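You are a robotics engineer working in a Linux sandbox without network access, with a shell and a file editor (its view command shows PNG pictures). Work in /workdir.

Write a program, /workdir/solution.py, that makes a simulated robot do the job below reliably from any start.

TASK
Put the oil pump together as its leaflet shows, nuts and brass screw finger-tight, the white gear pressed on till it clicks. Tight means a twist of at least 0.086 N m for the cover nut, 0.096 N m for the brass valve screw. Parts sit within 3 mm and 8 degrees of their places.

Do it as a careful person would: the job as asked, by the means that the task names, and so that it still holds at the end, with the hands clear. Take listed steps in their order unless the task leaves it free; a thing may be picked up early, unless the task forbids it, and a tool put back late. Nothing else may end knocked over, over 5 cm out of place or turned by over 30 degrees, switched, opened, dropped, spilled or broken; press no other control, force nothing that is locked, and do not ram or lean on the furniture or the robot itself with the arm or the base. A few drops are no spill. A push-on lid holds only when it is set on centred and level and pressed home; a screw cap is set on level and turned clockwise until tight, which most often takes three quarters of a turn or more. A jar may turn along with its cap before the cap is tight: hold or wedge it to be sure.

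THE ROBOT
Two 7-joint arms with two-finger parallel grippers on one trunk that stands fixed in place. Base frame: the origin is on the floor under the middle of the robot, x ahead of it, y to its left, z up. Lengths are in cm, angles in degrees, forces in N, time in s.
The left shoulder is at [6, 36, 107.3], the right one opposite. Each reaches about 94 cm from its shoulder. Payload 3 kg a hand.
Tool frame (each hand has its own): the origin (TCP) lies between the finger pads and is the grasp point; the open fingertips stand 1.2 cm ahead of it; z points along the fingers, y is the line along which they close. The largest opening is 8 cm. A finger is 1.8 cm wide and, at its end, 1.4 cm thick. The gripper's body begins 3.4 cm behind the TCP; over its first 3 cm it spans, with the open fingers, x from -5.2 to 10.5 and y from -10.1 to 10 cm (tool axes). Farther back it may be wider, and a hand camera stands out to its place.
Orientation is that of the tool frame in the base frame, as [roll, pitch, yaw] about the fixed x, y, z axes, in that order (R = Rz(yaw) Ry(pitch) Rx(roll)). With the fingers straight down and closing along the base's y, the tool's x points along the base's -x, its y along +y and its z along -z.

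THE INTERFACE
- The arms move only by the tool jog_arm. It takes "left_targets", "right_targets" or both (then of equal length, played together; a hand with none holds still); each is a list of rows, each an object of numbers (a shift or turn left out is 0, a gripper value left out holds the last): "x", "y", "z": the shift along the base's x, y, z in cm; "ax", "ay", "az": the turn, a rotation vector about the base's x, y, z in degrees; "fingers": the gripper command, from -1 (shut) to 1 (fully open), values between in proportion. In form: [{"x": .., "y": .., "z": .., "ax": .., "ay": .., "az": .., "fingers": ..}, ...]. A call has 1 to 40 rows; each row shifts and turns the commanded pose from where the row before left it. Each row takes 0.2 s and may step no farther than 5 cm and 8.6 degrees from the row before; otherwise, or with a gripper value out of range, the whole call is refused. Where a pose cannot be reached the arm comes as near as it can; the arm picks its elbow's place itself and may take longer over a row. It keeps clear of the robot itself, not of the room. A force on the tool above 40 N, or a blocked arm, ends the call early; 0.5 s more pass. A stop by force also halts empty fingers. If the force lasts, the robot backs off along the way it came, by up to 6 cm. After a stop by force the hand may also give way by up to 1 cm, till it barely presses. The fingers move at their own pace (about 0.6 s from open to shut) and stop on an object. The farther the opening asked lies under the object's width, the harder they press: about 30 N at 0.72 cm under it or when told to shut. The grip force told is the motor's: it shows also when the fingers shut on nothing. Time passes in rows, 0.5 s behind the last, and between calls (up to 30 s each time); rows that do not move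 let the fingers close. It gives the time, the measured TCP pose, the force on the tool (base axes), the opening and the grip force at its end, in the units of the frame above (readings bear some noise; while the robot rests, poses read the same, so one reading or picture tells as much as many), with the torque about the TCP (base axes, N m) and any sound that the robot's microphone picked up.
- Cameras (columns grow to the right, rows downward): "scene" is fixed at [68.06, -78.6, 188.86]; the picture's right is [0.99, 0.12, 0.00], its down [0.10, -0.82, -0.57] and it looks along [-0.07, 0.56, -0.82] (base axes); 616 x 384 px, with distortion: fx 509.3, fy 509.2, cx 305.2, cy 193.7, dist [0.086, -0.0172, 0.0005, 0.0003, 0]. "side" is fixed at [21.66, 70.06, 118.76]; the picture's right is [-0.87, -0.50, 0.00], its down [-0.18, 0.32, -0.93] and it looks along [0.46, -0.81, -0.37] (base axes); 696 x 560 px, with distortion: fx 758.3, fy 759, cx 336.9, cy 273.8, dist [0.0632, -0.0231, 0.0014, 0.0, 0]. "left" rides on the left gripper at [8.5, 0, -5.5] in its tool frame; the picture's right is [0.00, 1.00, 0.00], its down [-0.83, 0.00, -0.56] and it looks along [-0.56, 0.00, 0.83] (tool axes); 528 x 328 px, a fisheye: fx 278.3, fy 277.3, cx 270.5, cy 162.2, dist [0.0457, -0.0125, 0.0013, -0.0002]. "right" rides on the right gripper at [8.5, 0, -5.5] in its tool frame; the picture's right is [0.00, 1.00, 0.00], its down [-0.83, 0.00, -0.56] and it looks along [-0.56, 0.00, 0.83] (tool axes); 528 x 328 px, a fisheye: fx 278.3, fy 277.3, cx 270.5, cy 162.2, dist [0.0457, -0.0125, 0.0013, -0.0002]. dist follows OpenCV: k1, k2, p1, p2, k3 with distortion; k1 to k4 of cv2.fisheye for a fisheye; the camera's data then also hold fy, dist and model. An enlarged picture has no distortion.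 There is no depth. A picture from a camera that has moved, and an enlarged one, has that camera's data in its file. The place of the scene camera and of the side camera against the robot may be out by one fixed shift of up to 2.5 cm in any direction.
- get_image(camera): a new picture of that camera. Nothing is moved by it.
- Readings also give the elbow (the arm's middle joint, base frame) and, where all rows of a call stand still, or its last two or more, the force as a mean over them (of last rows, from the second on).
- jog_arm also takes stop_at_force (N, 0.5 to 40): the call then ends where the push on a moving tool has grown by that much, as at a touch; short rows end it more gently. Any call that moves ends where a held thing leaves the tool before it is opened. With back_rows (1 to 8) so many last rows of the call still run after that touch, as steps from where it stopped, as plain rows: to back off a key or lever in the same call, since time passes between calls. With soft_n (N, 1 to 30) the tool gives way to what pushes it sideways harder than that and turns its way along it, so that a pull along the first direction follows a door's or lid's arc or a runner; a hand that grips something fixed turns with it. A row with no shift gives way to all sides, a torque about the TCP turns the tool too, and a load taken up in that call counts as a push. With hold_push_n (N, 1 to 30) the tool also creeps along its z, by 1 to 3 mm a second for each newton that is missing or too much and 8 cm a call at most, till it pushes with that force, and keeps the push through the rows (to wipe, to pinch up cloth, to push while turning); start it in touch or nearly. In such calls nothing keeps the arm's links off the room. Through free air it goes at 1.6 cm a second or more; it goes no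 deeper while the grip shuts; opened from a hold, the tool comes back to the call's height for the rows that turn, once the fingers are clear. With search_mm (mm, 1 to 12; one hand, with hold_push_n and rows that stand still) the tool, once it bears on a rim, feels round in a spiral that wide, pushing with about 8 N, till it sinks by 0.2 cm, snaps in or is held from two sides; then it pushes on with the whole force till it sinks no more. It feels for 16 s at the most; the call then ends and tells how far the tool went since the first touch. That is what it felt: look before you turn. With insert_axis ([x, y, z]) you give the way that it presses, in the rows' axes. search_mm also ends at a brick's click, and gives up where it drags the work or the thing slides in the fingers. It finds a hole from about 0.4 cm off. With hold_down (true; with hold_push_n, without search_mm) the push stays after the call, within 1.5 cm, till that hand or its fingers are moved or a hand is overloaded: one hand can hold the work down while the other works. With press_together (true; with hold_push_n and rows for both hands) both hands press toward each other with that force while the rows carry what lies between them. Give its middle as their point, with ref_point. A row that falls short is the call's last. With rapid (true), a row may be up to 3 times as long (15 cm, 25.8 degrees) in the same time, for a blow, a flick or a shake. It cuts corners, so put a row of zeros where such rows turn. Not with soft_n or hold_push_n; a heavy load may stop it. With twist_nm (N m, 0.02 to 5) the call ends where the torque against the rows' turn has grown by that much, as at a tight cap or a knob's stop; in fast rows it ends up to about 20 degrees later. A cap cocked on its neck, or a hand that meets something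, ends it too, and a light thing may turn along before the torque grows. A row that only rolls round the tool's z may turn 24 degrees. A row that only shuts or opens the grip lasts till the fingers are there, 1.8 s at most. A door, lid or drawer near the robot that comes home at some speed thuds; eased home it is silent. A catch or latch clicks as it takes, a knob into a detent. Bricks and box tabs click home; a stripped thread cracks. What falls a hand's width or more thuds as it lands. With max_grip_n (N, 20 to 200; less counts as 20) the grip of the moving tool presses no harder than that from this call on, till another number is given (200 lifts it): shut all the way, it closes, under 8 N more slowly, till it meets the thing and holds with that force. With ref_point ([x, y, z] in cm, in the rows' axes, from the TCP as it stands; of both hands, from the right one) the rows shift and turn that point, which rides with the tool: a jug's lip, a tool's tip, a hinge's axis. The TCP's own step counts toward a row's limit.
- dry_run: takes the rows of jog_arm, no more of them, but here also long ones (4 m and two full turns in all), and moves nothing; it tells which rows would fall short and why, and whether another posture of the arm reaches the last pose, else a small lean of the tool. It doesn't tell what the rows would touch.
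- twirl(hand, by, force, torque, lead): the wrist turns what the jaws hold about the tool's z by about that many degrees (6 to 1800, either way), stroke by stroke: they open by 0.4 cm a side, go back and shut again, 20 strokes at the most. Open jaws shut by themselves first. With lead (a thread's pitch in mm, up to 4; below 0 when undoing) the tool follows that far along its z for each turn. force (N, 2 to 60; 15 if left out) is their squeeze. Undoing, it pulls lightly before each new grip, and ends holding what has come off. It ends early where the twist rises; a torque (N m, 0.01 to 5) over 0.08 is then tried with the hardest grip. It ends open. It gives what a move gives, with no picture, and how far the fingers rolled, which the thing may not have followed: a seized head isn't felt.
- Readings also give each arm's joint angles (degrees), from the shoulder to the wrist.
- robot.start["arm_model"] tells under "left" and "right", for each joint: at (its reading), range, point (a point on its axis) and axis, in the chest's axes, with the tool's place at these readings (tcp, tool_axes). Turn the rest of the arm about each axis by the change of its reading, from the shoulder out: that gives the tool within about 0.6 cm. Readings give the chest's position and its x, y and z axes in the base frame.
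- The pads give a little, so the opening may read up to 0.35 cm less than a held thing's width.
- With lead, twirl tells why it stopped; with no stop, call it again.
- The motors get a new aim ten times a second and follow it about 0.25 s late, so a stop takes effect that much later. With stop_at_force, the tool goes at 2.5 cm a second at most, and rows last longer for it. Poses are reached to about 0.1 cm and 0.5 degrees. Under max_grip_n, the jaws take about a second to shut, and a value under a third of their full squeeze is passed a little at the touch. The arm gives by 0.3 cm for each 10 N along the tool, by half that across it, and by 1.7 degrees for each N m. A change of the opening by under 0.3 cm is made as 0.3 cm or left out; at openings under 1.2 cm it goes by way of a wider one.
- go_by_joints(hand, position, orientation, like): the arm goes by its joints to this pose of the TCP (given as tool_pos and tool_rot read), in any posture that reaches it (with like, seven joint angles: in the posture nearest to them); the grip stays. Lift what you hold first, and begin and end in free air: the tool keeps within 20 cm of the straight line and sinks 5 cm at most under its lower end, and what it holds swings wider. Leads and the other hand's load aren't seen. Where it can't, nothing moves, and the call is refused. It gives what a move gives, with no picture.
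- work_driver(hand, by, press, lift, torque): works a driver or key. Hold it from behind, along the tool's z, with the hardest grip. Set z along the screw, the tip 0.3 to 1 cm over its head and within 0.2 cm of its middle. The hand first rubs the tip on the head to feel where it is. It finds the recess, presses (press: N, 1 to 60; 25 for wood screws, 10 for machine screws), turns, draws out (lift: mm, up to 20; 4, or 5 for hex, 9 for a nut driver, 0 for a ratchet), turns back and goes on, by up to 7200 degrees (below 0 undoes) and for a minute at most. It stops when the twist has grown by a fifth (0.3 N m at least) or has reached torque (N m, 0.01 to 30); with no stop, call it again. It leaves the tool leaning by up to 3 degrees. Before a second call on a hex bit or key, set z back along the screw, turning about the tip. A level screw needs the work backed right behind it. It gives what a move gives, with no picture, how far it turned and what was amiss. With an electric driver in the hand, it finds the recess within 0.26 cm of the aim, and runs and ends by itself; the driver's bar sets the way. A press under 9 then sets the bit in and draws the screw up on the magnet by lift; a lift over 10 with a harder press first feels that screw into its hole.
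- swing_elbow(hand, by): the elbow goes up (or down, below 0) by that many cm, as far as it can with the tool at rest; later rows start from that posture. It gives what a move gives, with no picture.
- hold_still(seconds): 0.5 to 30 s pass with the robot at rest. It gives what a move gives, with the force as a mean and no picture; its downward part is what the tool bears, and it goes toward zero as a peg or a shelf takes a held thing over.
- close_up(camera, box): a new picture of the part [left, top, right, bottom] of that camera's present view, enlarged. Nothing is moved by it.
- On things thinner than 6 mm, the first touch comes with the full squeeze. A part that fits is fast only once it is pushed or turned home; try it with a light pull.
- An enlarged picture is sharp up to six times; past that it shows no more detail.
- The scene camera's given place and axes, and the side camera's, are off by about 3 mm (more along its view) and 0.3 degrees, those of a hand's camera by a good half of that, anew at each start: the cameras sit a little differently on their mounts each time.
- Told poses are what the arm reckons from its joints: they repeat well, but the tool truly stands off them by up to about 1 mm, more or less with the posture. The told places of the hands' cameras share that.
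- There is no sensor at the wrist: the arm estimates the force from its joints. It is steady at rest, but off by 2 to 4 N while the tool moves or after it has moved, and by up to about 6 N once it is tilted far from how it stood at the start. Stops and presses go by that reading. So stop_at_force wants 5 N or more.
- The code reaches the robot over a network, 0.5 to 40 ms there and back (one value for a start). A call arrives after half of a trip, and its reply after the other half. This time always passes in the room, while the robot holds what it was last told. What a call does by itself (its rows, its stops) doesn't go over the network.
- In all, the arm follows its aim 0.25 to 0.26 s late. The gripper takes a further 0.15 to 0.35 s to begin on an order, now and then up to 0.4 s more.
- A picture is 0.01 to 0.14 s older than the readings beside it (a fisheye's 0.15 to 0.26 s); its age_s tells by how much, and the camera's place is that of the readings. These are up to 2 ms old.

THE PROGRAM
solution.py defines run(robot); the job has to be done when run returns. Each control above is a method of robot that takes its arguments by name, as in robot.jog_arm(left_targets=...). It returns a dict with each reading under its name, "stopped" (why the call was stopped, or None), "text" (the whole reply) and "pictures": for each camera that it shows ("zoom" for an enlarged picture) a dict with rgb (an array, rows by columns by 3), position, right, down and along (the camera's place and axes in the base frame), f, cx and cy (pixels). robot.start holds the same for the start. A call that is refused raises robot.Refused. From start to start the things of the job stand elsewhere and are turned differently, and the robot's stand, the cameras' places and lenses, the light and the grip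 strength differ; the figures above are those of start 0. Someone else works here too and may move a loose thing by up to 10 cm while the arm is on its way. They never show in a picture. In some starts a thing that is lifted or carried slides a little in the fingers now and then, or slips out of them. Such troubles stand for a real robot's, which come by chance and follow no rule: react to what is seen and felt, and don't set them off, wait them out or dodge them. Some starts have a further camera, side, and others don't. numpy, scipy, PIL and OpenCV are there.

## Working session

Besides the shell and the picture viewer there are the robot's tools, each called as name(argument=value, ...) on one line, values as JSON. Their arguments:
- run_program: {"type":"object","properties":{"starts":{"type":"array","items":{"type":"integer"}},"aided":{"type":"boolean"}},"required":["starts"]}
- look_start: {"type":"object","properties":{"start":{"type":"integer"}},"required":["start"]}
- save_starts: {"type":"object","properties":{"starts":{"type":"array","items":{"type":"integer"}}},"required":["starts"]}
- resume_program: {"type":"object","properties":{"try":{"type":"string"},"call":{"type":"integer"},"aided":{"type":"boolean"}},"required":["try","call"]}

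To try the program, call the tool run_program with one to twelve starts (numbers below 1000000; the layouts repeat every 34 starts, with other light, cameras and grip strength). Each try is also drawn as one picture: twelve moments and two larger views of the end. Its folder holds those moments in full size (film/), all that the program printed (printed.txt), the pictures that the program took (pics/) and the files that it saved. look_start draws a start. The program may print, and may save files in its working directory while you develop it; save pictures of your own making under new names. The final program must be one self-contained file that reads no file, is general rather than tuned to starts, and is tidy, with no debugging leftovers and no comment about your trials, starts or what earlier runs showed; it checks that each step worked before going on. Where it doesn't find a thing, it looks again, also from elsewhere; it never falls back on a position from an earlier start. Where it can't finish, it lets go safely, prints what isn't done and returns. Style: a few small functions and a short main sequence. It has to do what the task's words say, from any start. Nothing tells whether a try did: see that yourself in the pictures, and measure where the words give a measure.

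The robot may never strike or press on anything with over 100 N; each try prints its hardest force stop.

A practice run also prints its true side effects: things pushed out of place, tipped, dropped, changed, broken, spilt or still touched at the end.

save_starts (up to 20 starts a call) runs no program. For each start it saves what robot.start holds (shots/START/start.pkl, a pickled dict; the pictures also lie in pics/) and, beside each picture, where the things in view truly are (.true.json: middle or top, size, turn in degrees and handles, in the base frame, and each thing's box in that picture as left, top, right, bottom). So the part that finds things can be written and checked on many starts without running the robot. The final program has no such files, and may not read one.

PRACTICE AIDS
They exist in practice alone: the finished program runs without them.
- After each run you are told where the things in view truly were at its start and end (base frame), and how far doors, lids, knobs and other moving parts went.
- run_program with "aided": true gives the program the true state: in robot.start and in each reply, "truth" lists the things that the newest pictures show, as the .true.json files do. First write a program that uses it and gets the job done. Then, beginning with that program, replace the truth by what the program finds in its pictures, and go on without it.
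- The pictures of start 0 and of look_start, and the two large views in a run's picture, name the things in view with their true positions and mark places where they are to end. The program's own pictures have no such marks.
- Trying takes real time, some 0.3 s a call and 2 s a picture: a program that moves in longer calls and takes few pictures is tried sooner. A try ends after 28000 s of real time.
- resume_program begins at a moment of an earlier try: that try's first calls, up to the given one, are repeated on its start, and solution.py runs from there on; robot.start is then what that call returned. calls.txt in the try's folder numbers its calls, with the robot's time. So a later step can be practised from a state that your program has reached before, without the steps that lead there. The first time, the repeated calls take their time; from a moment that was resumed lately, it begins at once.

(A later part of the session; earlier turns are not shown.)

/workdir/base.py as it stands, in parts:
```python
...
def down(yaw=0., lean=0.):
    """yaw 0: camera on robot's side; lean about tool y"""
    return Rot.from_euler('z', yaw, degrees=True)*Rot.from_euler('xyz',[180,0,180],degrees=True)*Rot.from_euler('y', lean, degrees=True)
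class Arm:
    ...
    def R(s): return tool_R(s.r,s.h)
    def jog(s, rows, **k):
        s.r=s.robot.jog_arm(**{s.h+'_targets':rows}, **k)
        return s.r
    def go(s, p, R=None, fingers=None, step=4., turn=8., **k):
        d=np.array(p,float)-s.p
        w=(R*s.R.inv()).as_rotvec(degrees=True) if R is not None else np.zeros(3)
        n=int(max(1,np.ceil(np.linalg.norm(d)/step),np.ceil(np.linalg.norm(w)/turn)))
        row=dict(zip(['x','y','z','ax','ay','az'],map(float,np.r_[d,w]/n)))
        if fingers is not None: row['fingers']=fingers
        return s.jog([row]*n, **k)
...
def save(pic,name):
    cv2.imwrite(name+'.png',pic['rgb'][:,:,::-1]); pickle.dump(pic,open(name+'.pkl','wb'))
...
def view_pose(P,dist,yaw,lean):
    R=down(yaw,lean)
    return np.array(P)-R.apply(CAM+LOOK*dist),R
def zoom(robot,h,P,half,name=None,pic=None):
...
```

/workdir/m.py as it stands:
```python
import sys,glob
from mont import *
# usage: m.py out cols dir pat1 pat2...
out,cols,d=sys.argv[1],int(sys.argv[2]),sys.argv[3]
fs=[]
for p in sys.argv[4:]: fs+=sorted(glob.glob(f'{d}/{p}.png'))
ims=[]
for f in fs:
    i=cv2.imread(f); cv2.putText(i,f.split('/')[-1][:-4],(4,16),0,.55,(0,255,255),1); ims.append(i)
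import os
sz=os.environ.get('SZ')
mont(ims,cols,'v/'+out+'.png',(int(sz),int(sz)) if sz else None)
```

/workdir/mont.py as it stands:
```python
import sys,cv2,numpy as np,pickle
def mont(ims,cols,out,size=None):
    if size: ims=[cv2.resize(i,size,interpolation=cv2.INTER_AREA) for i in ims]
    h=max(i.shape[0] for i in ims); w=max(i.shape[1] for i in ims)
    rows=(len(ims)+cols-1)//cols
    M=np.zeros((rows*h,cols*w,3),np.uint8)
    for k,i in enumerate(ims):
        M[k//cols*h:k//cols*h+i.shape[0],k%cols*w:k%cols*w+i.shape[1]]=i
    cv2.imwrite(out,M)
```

View /workdir/v/a.png

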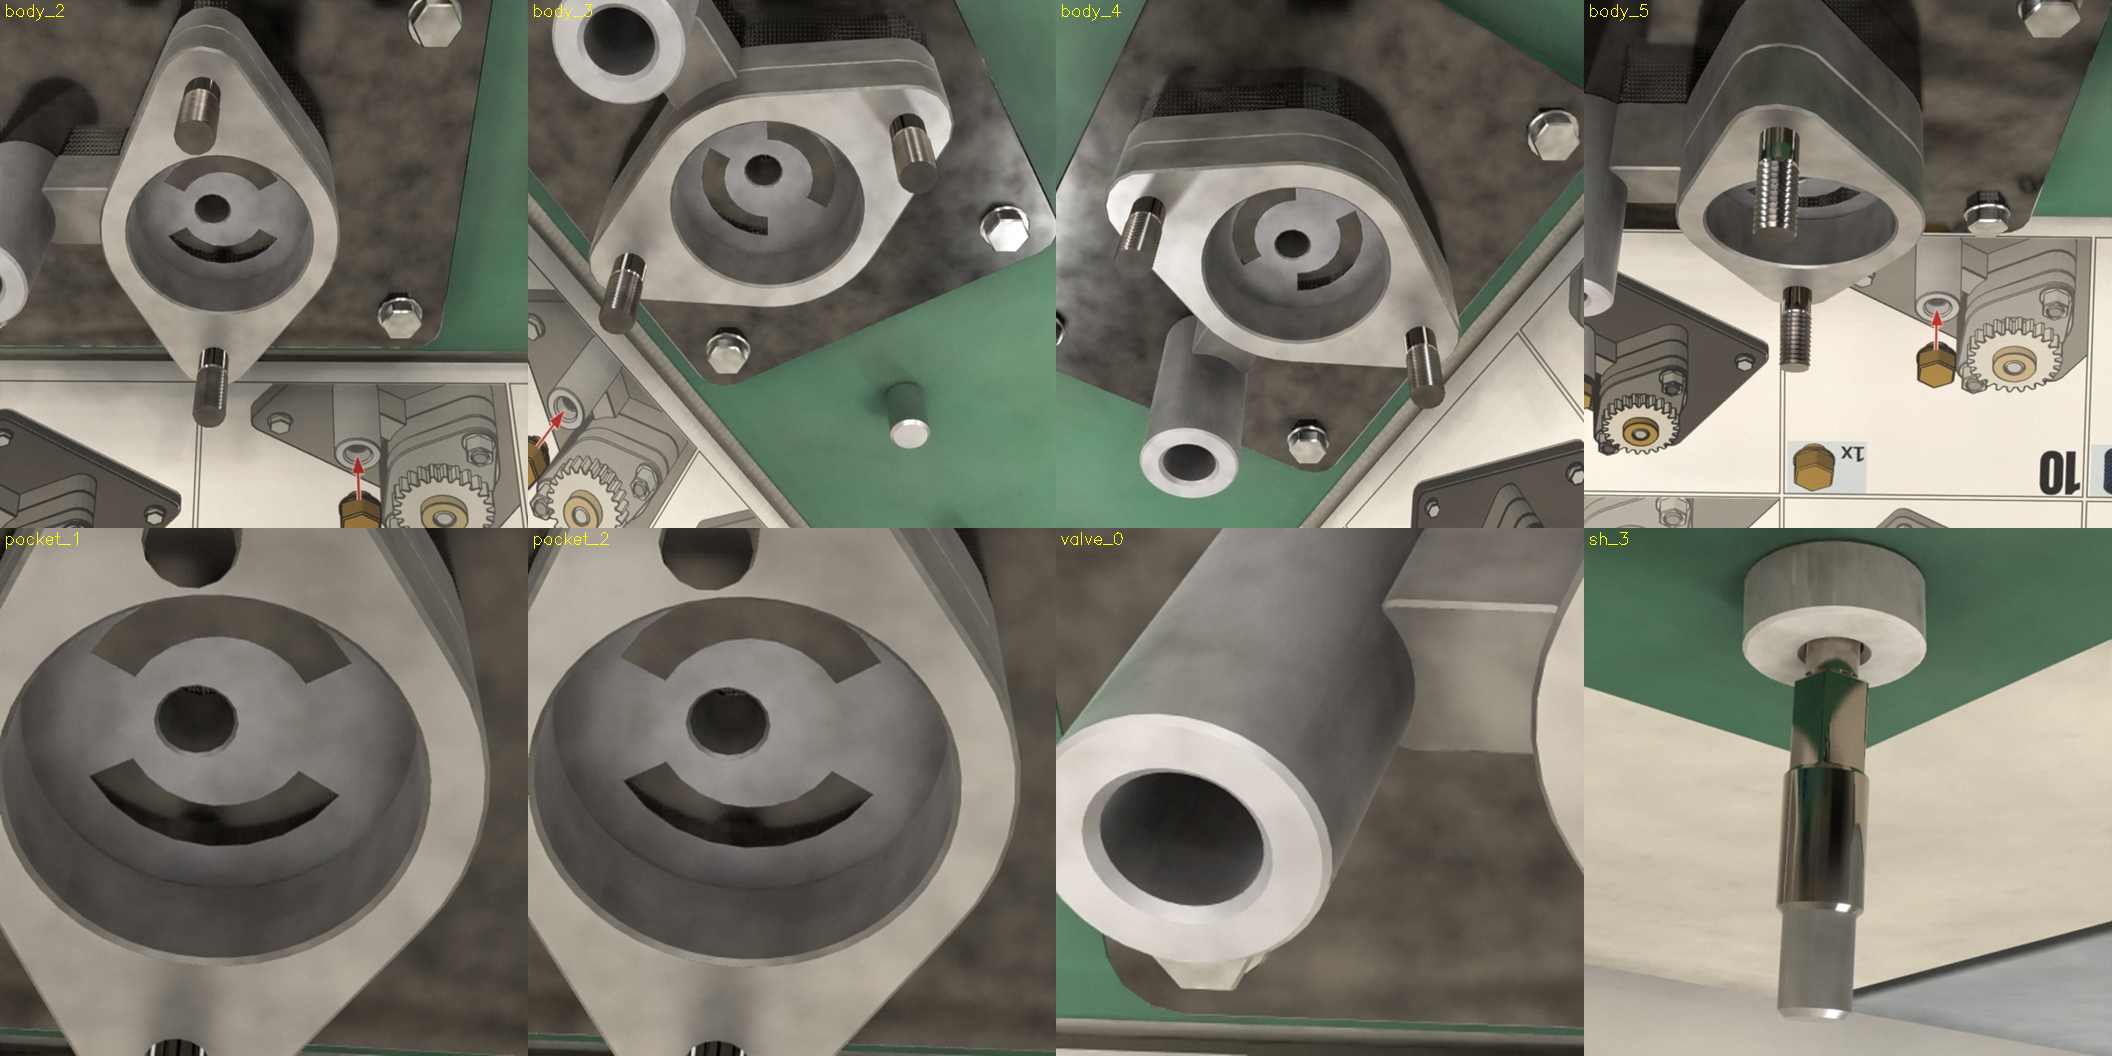

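View /workdir/v/b.png

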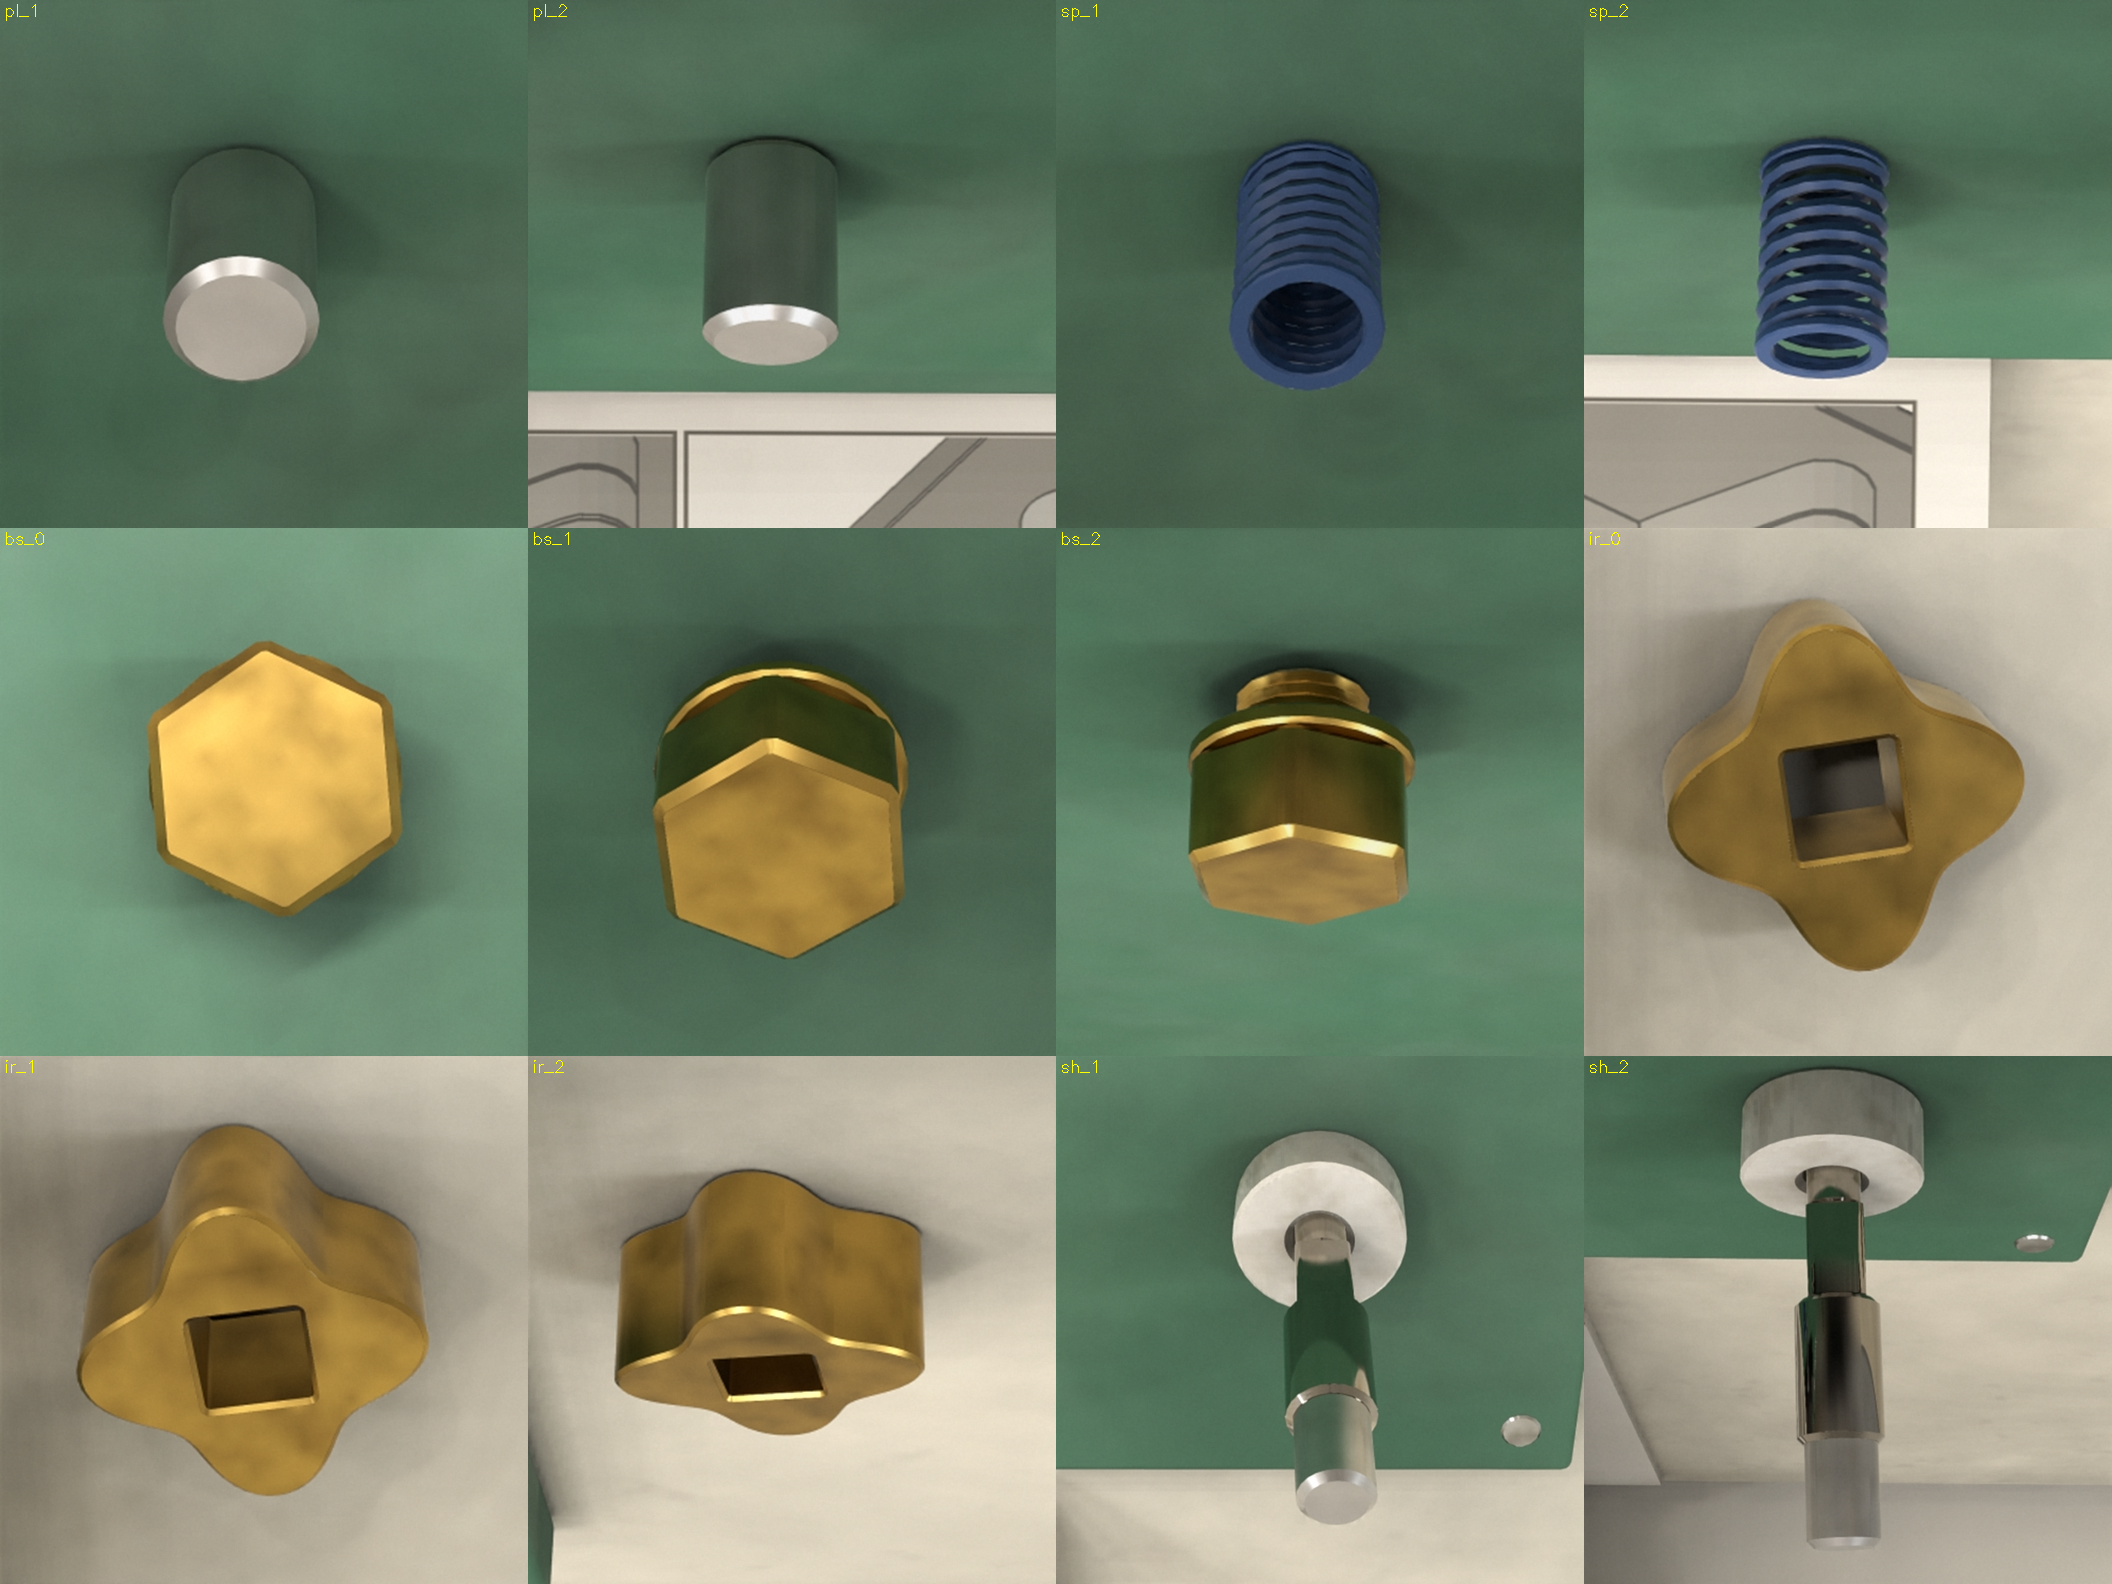

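```bash
cd /workdir; python3 m.py a 4 runs/004_start0 'or0_*' 'n0_*' 'n1_[12]' 'g0_*' 'cv0_1'; SZ=400 python3 m.py b 4 runs/004_start0 'sht_*' 'shb_*' 'cv0_[02]' sh_0;
```

```text
(no output)
```

View /workdir/v/a.png

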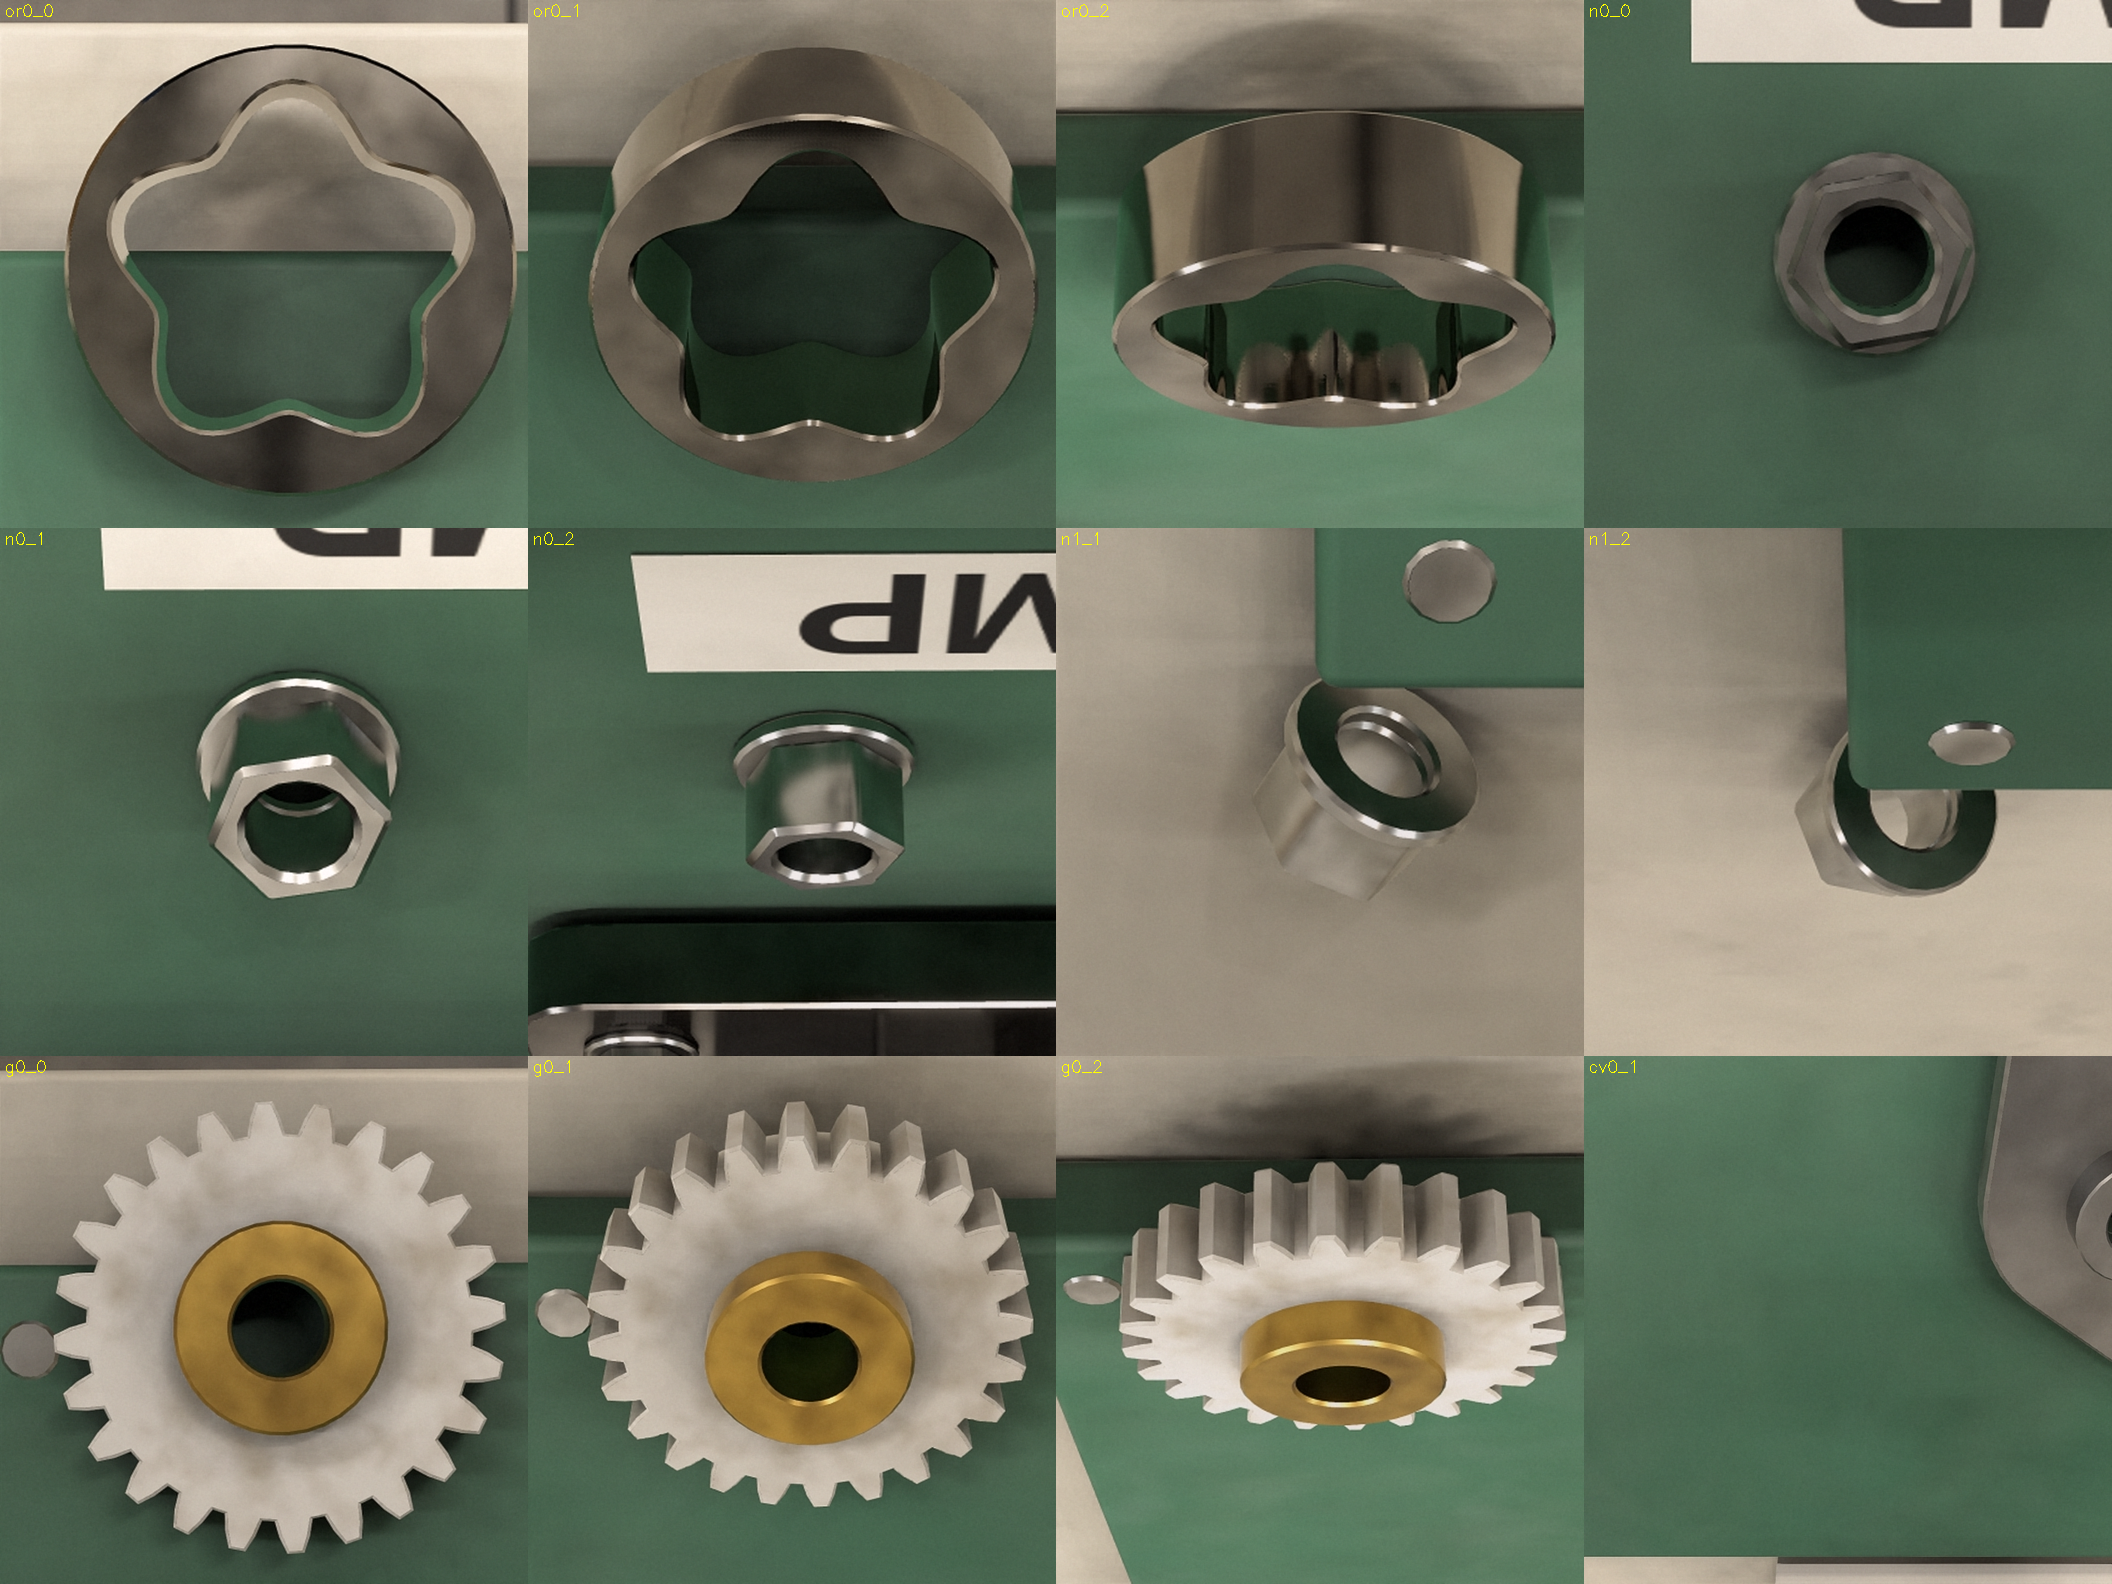

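View /workdir/v/b.png

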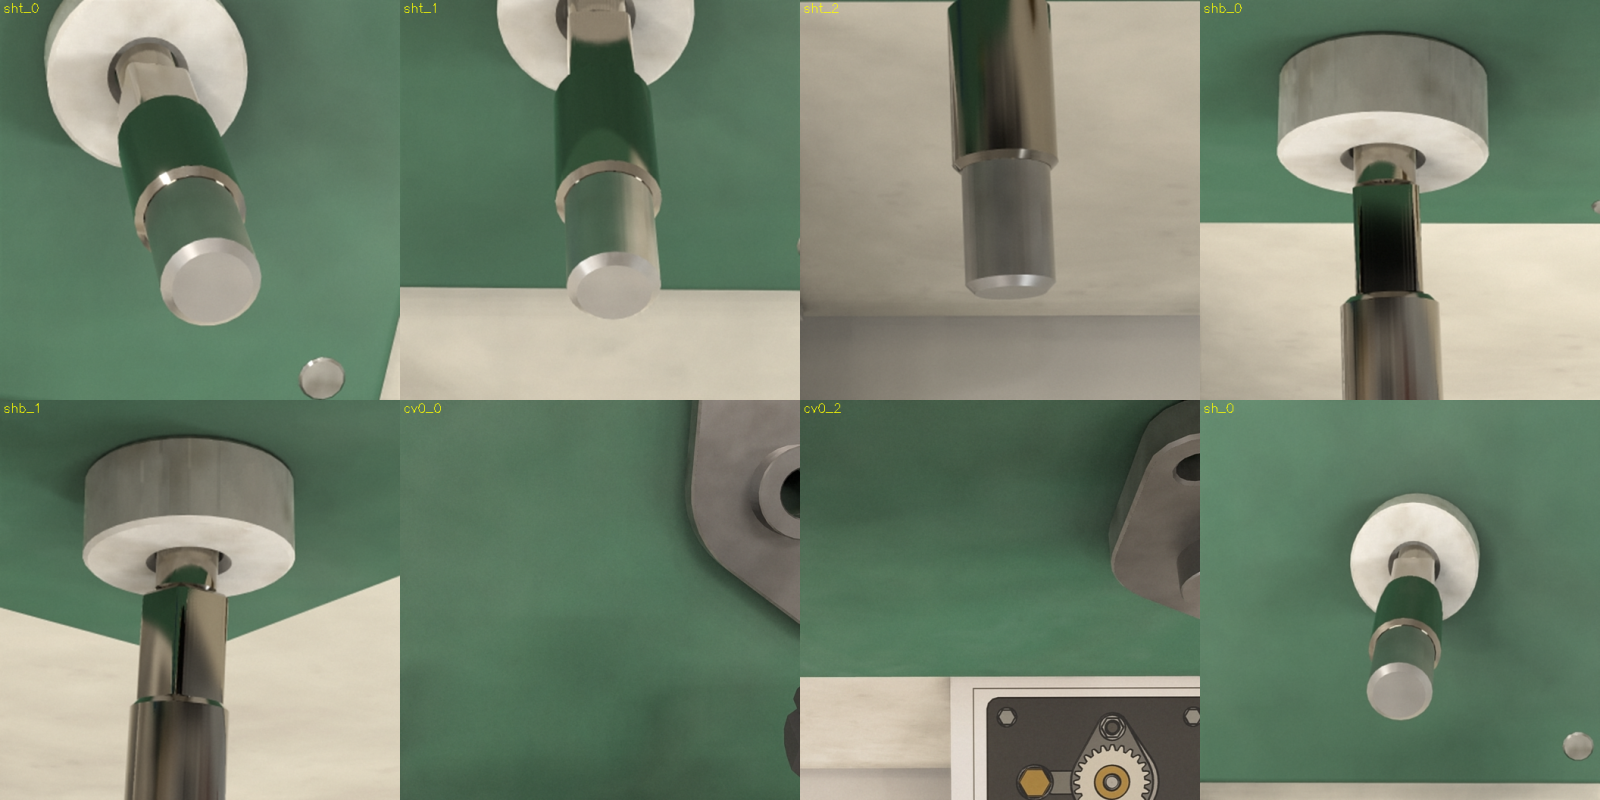

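```bash
cd /workdir; cat base.py > solution.py; cat >> solution.py <<'E'
def run(robot):
    t0=time.time()
    L=Arm(robot,'left'); R=Arm(robot,'right')
    r=R.go([60,-22,98],down()); L.r=r
    def dry(A,p,Q):
        d=np.array(p,float)-A.p; w=(Q*A.R.inv()).as_rotvec(degrees=True)
        row=dict(zip(['x','y','z','ax','ay','az'],map(float,np.r_[d,w])))
        r=robot.dry_run(**{A.h+'_targets':[row]})
        print(p,{k:v for k,v in r.items() if k not in('truth','pictures')})
    for x in [82,84,85,86,87,88,90]:
        dry(R,[x,-36,81],down())
    for x in [88,90,92,94]:
        dry(R,[x,-36,81],down(0,-20))
    dry(R,[84,-15,81],down(170,20))
    dry(R,[84,-15,81],down(-170,20))
    # fingers
    R.go([66,-25,90],down())
    for k,f in enumerate([1,-0.5,-1]):
        r=R.jog([{'fingers':f}]*4); print(r['right_gripper_width'],r['right_gripper_force'])
        pic=robot.get_image(camera='right')['pictures']['right']; save(pic,f'fing_{k}')
        for s in ([-1,1] if f>-1 else [0]):
            zoom(robot,'right',R.p+R.R.apply([0,s*(r['right_gripper_width']/2+.5),0]),2,f'fingz_{k}_{s}',pic)
    R.jog([{'fingers':1}]*4)
    # cover
    T={t['name']:t for t in R.r['truth']}
    print(T['pump cover'])
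    P=T['pump cover']['centre']
    for i,(dist,yaw,lean) in enumerate([(20,0,15),(17,0,0),(18,0,-30),(18,60,0),(18,-60,0)]):
        p,Q=view_pose(P,dist,yaw,lean); r=R.go(p,Q); print(p,R.p)
        zoom(robot,'right',P,5,f'cv_{i}')
    # leaflet
    R.go([66,-10,96],down(0,-30))
    pic=robot.get_image(camera='right')['pictures']['right']; save(pic,'leaf')
    for i,(x,y,z) in enumerate([(90,-0.2,92),(90,-10.2,92),(90,-20,92),(85,-20,78)]):
        zoom(robot,'right',[x,y,z],4,f'lf_{i}',pic)
    R.go([66,0,96],down(0,-30))
    pic=robot.get_image(camera='right')['pictures']['right']; save(pic,'leaf2')
    for i,(x,y,z) in enumerate([(90,-0.2,92),(87.5,10,85),(90,10,92)]):
        zoom(robot,'right',[x,y,z],4,f'lg_{i}',pic)
    # look at the right hand with the left camera
    r=R.go([62,-10,95],down()); L.r=r
    L.go([62,16,98],down(-90,-50))
    pic=robot.get_image(camera='left')['pictures']['left']; save(pic,'hand_a'); print(L.r['text'])
    zoom(robot,'left',R.p+[-2,0,6],14,'hand_az',pic)
    zoom(robot,'left',R.p+[0,0,1],4,'hand_azz',pic)
    R.r=L.r
    r=R.go([62,-10,95],down(90),fingers=0); print(r['text'])
    pic=robot.get_image(camera='left')['pictures']['left']; save(pic,'hand_b')
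    zoom(robot,'left',R.p+[0,0,6],14,'hand_bz',pic)
    zoom(robot,'left',R.p+[0,0,1],4.5,'hand_bzz',pic)
    print(time.time()-t0)
E
```

```text
(no output)
```

run_program(starts=[0], aided=true)

```text
start 0: the program ran to its end; ended at 33 s after 62 calls; force stops 0; side effects: none; picture: runs/005_start0/film.png
truly, at the start (base frame, cm): outer rotor middle [62.7, -18.0, 75.9], turned -109.0 degrees; inner rotor middle [74.9, 28.8, 74.7], turned -81.0 degrees; pump shaft middle [77.0, 21.5, 78.3], turned -90.0 degrees; pump cover middle [74.5, -23.8, 76.0], turned 123.0 degrees; relief plunger middle [76.7, 6.2, 76.1], turned -119.0 degrees; blue relief spring middle [77.8, 14.0, 76.1], turned 37.0 degrees; cover nut middle [66.6, -9.0, 75.7], turned 40.0 degrees; cover nut middle [83.7, -35.7, 74.8], turned 64.0 degrees; white drive gear middle [63.2, -32.1, 75.9], turned -116.0 degrees; brass valve screw middle [65.6, 12.1, 76.1], turned -55.0 degrees; oil pump body middle [75.7, -5.0, 78.2], turned -90.0 degrees; oil pump leaflet middle [93.1, -5.0, 87.3], turned -90.0 degrees
truly, at the end (base frame, cm): outer rotor middle [62.7, -18.0, 75.9], turned -109.0 degrees; inner rotor middle [74.9, 28.8, 74.7], turned -81.0 degrees; pump shaft middle [77.0, 21.5, 78.3], turned -90.0 degrees; pump cover middle [74.5, -23.8, 76.0], turned 123.0 degrees; relief plunger middle [76.7, 6.2, 76.1], turned -119.0 degrees; blue relief spring middle [77.8, 14.0, 76.1], turned 37.0 degrees; cover nut middle [66.6, -9.0, 75.7], turned 40.0 degrees; cover nut middle [83.7, -35.7, 74.8], turned 64.0 degrees; white drive gear middle [63.2, -32.1, 75.9], turned -116.0 degrees; brass valve screw middle [65.6, 12.1, 76.1], turned -55.0 degrees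; oil pump body middle [75.7, -5.0, 78.2], turned -90.0 degrees; oil pump leaflet middle [93.1, -5.0, 87.3], turned -90.0 degrees
ere)'}
[84, -15, 81] {'stopped': None, 'text': 'every row is in reach', 'every row is in reach': ''}
[84, -15, 81] {'stopped': None, 'text': 'right hand would fall short: row 1 (row 1: joint 7 at its end (1 is at the shoulder); short by 5.0 cm and 29.0 degrees; another posture of the arm reaches the last pose)', 'right hand would fall short': 'row 1 (row 1: joint 7 at its end (1 is at the shoulder); short by 5.0 cm and 29.0 degrees; another posture of the arm reaches the last pose)'}
8.0 0.0
2.01 0.0
0.0 22.7
{'name': 'pump cover', 'centre': [74.5, -23.8, 76.0], 'size': [5.5, 9.3, 1.7], 'yaw': 123.0, 'tilt': 0, 'foot_top_z': [75.2, 76.9]}
[ 74.71614211 -23.8         87.37774558] [ 74.66 -23.77  87.32]
[ 73.4494 -23.8     84.5641] [ 73.49 -23.88  84.63]
[ 68.40792064 -23.8         83.32699098] [ 68.39 -23.79  83.33]
[ 73.6938     -25.19637936  85.3914    ] [ 73.72 -25.25  85.31]
[ 73.6938     -22.40362064  85.3914    ] [ 73.71 -22.39  85.52]
t: 29.3
left_tool_pos: [62.01, 16.05, 97.98]
left_tool_rot: [179.7, 49.9, 89.5]
left_wrist_force: [0.3, 1.3, 2.1]
left_torque: [0.1, -0.01, 0.08]
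left_gripper_width: 8.0
left_gripper_force: 0.0
left_joint angles: [-9.5, 15.2, 19.1, 120.1, 58.9, 54.6, -121.6]
left_elbow: [22.0, 35.88, 135.81]
right_tool_pos: [62.0, -9.88, 94.98]
right_tool_rot: [-180.0, 0.0, 180.0]
right_wrist_force: [-1.1, 0.4, -0.3]
right_torque: [-0.14, -0.19, -0.04]
right_gripper_width: 8.0
right_gripper_force: 0.0
right_joint angles: [14.2, 20.0, 11.5, 110.8, -5.1, 49.7, 28.4]
right_elbow: [23.38, -29.92, 134.21]
left joints allow a turn about the tool's z of: [90.0, -240.0]
chest position: [0.01, 0.02, 107.29]
chest axes: [[1.0, 0.0, -0.0001], [0.0, 1.0, -0.0001], [0.0001, 0.0001, 1.0]]
t: 32.4
left_tool_pos: [62.01, 16.05, 97.98]
left_tool_rot: [179.8, 49.9, 89.7]
left_wrist_force: [0.3, 1.3, 2.1]
left_torque: [0.1, -0.01, 0.08]
left_gripper_width: 8.0
left_gripper_force: 0.1
left_joint angles: [-9.5, 15.2, 19.1, 120.1, 58.9, 54.5, -121.5]
left_elbow: [22.0, 35.88, 135.81]
right_tool_pos: [62.02, -10.09, 94.96]
right_tool_rot: [179.9, 0.1, -90.0]
right_wrist_force: [0.0, 2.0, -0.9]
right_torque: [-0.35, -0.21, -0.01]
right_gripper_width: 4.0
right_gripper_force: 0.0
right_joint angles: [2.4, 21.3, 24.0, 110.7, -10.9, 50.2, -58.0]
right_elbow: [24.39, -31.89, 134.01]
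right joints allow a turn about the tool's z of: [190.0, -180.0]
chest position: [0.0, 0.01, 107.29]
chest axes: [[1.0, 0.0, 0.0], [0.0, 1.0, 0.0], [0.0, 0.0, 1.0]]
27.624779224395752
```

```bash
cd /workdir; d=$(ls -d runs/* | tail -1); cat $d/printed.txt; python3 m.py a 4 $d 'fingz*' 'hand_*z'  'cv_[01]' ; python3 m.py b 4 $d 'lf_*' 'lg_*' 'cv_2'
```

```text
[82, -36, 81] {'stopped': None, 'text': 'every row is in reach', 'every row is in reach': ''}
[84, -36, 81] {'stopped': None, 'text': 'every row is in reach', 'every row is in reach': ''}
[85, -36, 81] {'stopped': None, 'text': 'every row is in reach', 'every row is in reach': ''}
[86, -36, 81] {'stopped': None, 'text': 'every row is in reach', 'every row is in reach': ''}
[87, -36, 81] {'stopped': None, 'text': 'right hand would fall short: row 1 (row 1: the arm is stretched; short by 0.5 cm and 0.0 degrees; no clear posture reaches the last pose from here; it does with the tool turned by [21.0, -21.0, 0.0] degrees about the base axes)', 'right hand would fall short': 'row 1 (row 1: the arm is stretched; short by 0.5 cm and 0.0 degrees; no clear posture reaches the last pose from here; it does with the tool turned by [21.0, -21.0, 0.0] degrees about the base axes)'}
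[88, -36, 81] {'stopped': None, 'text': 'right hand would fall short: row 1 (row 1: the arm is stretched; short by 1.8 cm and 0.0 degrees; no clear posture reaches the last pose from here; it does with the tool turned by [0.0, -30.0, 0.0] degrees about the base axes)', 'right hand would fall short': 'row 1 (row 1: the arm is stretched; short by 1.8 cm and 0.0 degrees; no clear posture reaches the last pose from here; it does with the tool turned by [0.0, -30.0, 0.0] degrees about the base axes)'}
[90, -36, 81] {'stopped': None, 'text': 'right hand would fall short: row 1 (row 1: the arm is stretched; short by 4.2 cm and 0.0 degrees; no clear posture reaches the last pose from here)', 'right hand would fall short': 'row 1 (row 1: the arm is stretched; short by 4.2 cm and 0.0 degrees; no clear posture reaches the last pose from here)'}
[88, -36, 81] {'stopped': None, 'text': 'every row is in reach', 'every row is in reach': ''}
[90, -36, 81] {'stopped': None, 'text': 'every row is in reach', 'every row is in reach': ''}
[92, -36, 81] {'stopped': None, 'text': 'every row is in reach', 'every row is in reach': ''}
[94, -36, 81] {'stopped': None, 'text': 'right hand would fall short: row 1 (row 1: the arm is stretched; short by 1.9 cm and 1.0 degrees; no clear posture reaches the last pose from here)', 'right hand would fall short': 'row 1 (row 1: the arm is stretched; short by 1.9 cm and 1.0 degrees; no clear posture reaches the last pose from here)'}
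[84, -15, 81] {'stopped': None, 'text': 'every row is in reach', 'every row is in reach': ''}
[84, -15, 81] {'stopped': None, 'text': 'right hand would fall short: row 1 (row 1: joint 7 at its end (1 is at the shoulder); short by 5.0 cm and 29.0 degrees; another posture of the arm reaches the last pose)', 'right hand would fall short': 'row 1 (row 1: joint 7 at its end (1 is at the shoulder); short by 5.0 cm and 29.0 degrees; another posture of the arm reaches the last pose)'}
8.0 0.0
2.01 0.0
0.0 22.7
{'name': 'pump cover', 'centre': [74.5, -23.8, 76.0], 'size': [5.5, 9.3, 1.7], 'yaw': 123.0, 'tilt': 0, 'foot_top_z': [75.2, 76.9]}
[ 74.71614211 -23.8         87.37774558] [ 74.66 -23.77  87.32]
[ 73.4494 -23.8     84.5641] [ 73.49 -23.88  84.63]
[ 68.40792064 -23.8         83.32699098] [ 68.39 -23.79  83.33]
[ 73.6938     -25.19637936  85.3914    ] [ 73.72 -25.25  85.31]
[ 73.6938     -22.40362064  85.3914    ] [ 73.71 -22.39  85.52]
t: 29.3
left_tool_pos: [62.01, 16.05, 97.98]
left_tool_rot: [179.7, 49.9, 89.5]
left_wrist_force: [0.3, 1.3, 2.1]
left_torque: [0.1, -0.01, 0.08]
left_gripper_width: 8.0
left_gripper_force: 0.0
left_joint angles: [-9.5, 15.2, 19.1, 120.1, 58.9, 54.6, -121.6]
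left_elbow: [22.0, 35.88, 135.81]
right_tool_pos: [62.0, -9.88, 94.98]
right_tool_rot: [-180.0, 0.0, 180.0]
right_wrist_force: [-1.1, 0.4, -0.3]
right_torque: [-0.14, -0.19, -0.04]
right_gripper_width: 8.0
right_gripper_force: 0.0
right_joint angles: [14.2, 20.0, 11.5, 110.8, -5.1, 49.7, 28.4]
right_elbow: [23.38, -29.92, 134.21]
left joints allow a turn about the tool's z of: [90.0, -240.0]
chest position: [0.01, 0.02, 107.29]
chest axes: [[1.0, 0.0, -0.0001], [0.0, 1.0, -0.0001], [0.0001, 0.0001, 1.0]]
t: 32.4
left_tool_pos: [62.01, 16.05, 97.98]
left_tool_rot: [179.8, 49.9, 89.7]
left_wrist_force: [0.3, 1.3, 2.1]
left_torque: [0.1, -0.01, 0.08]
left_gripper_width: 8.0
left_gripper_force: 0.1
left_joint angles: [-9.5, 15.2, 19.1, 120.1, 58.9, 54.5, -121.5]
left_elbow: [22.0, 35.88, 135.81]
right_tool_pos: [62.02, -10.09, 94.96]
right_tool_rot: [179.9, 0.1, -90.0]
right_wrist_force: [0.0, 2.0, -0.9]
right_torque: [-0.35, -0.21, -0.01]
right_gripper_width: 4.0
right_gripper_force: 0.0
right_joint angles: [2.4, 21.3, 24.0, 110.7, -10.9, 50.2, -58.0]
right_elbow: [24.39, -31.89, 134.01]
right joints allow a turn about the tool's z of: [190.0, -180.0]
chest position: [0.0, 0.01, 107.29]
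chest axes: [[1.0, 0.0, 0.0], [0.0, 1.0, 0.0], [0.0, 0.0, 1.0]]
27.624779224395752
```

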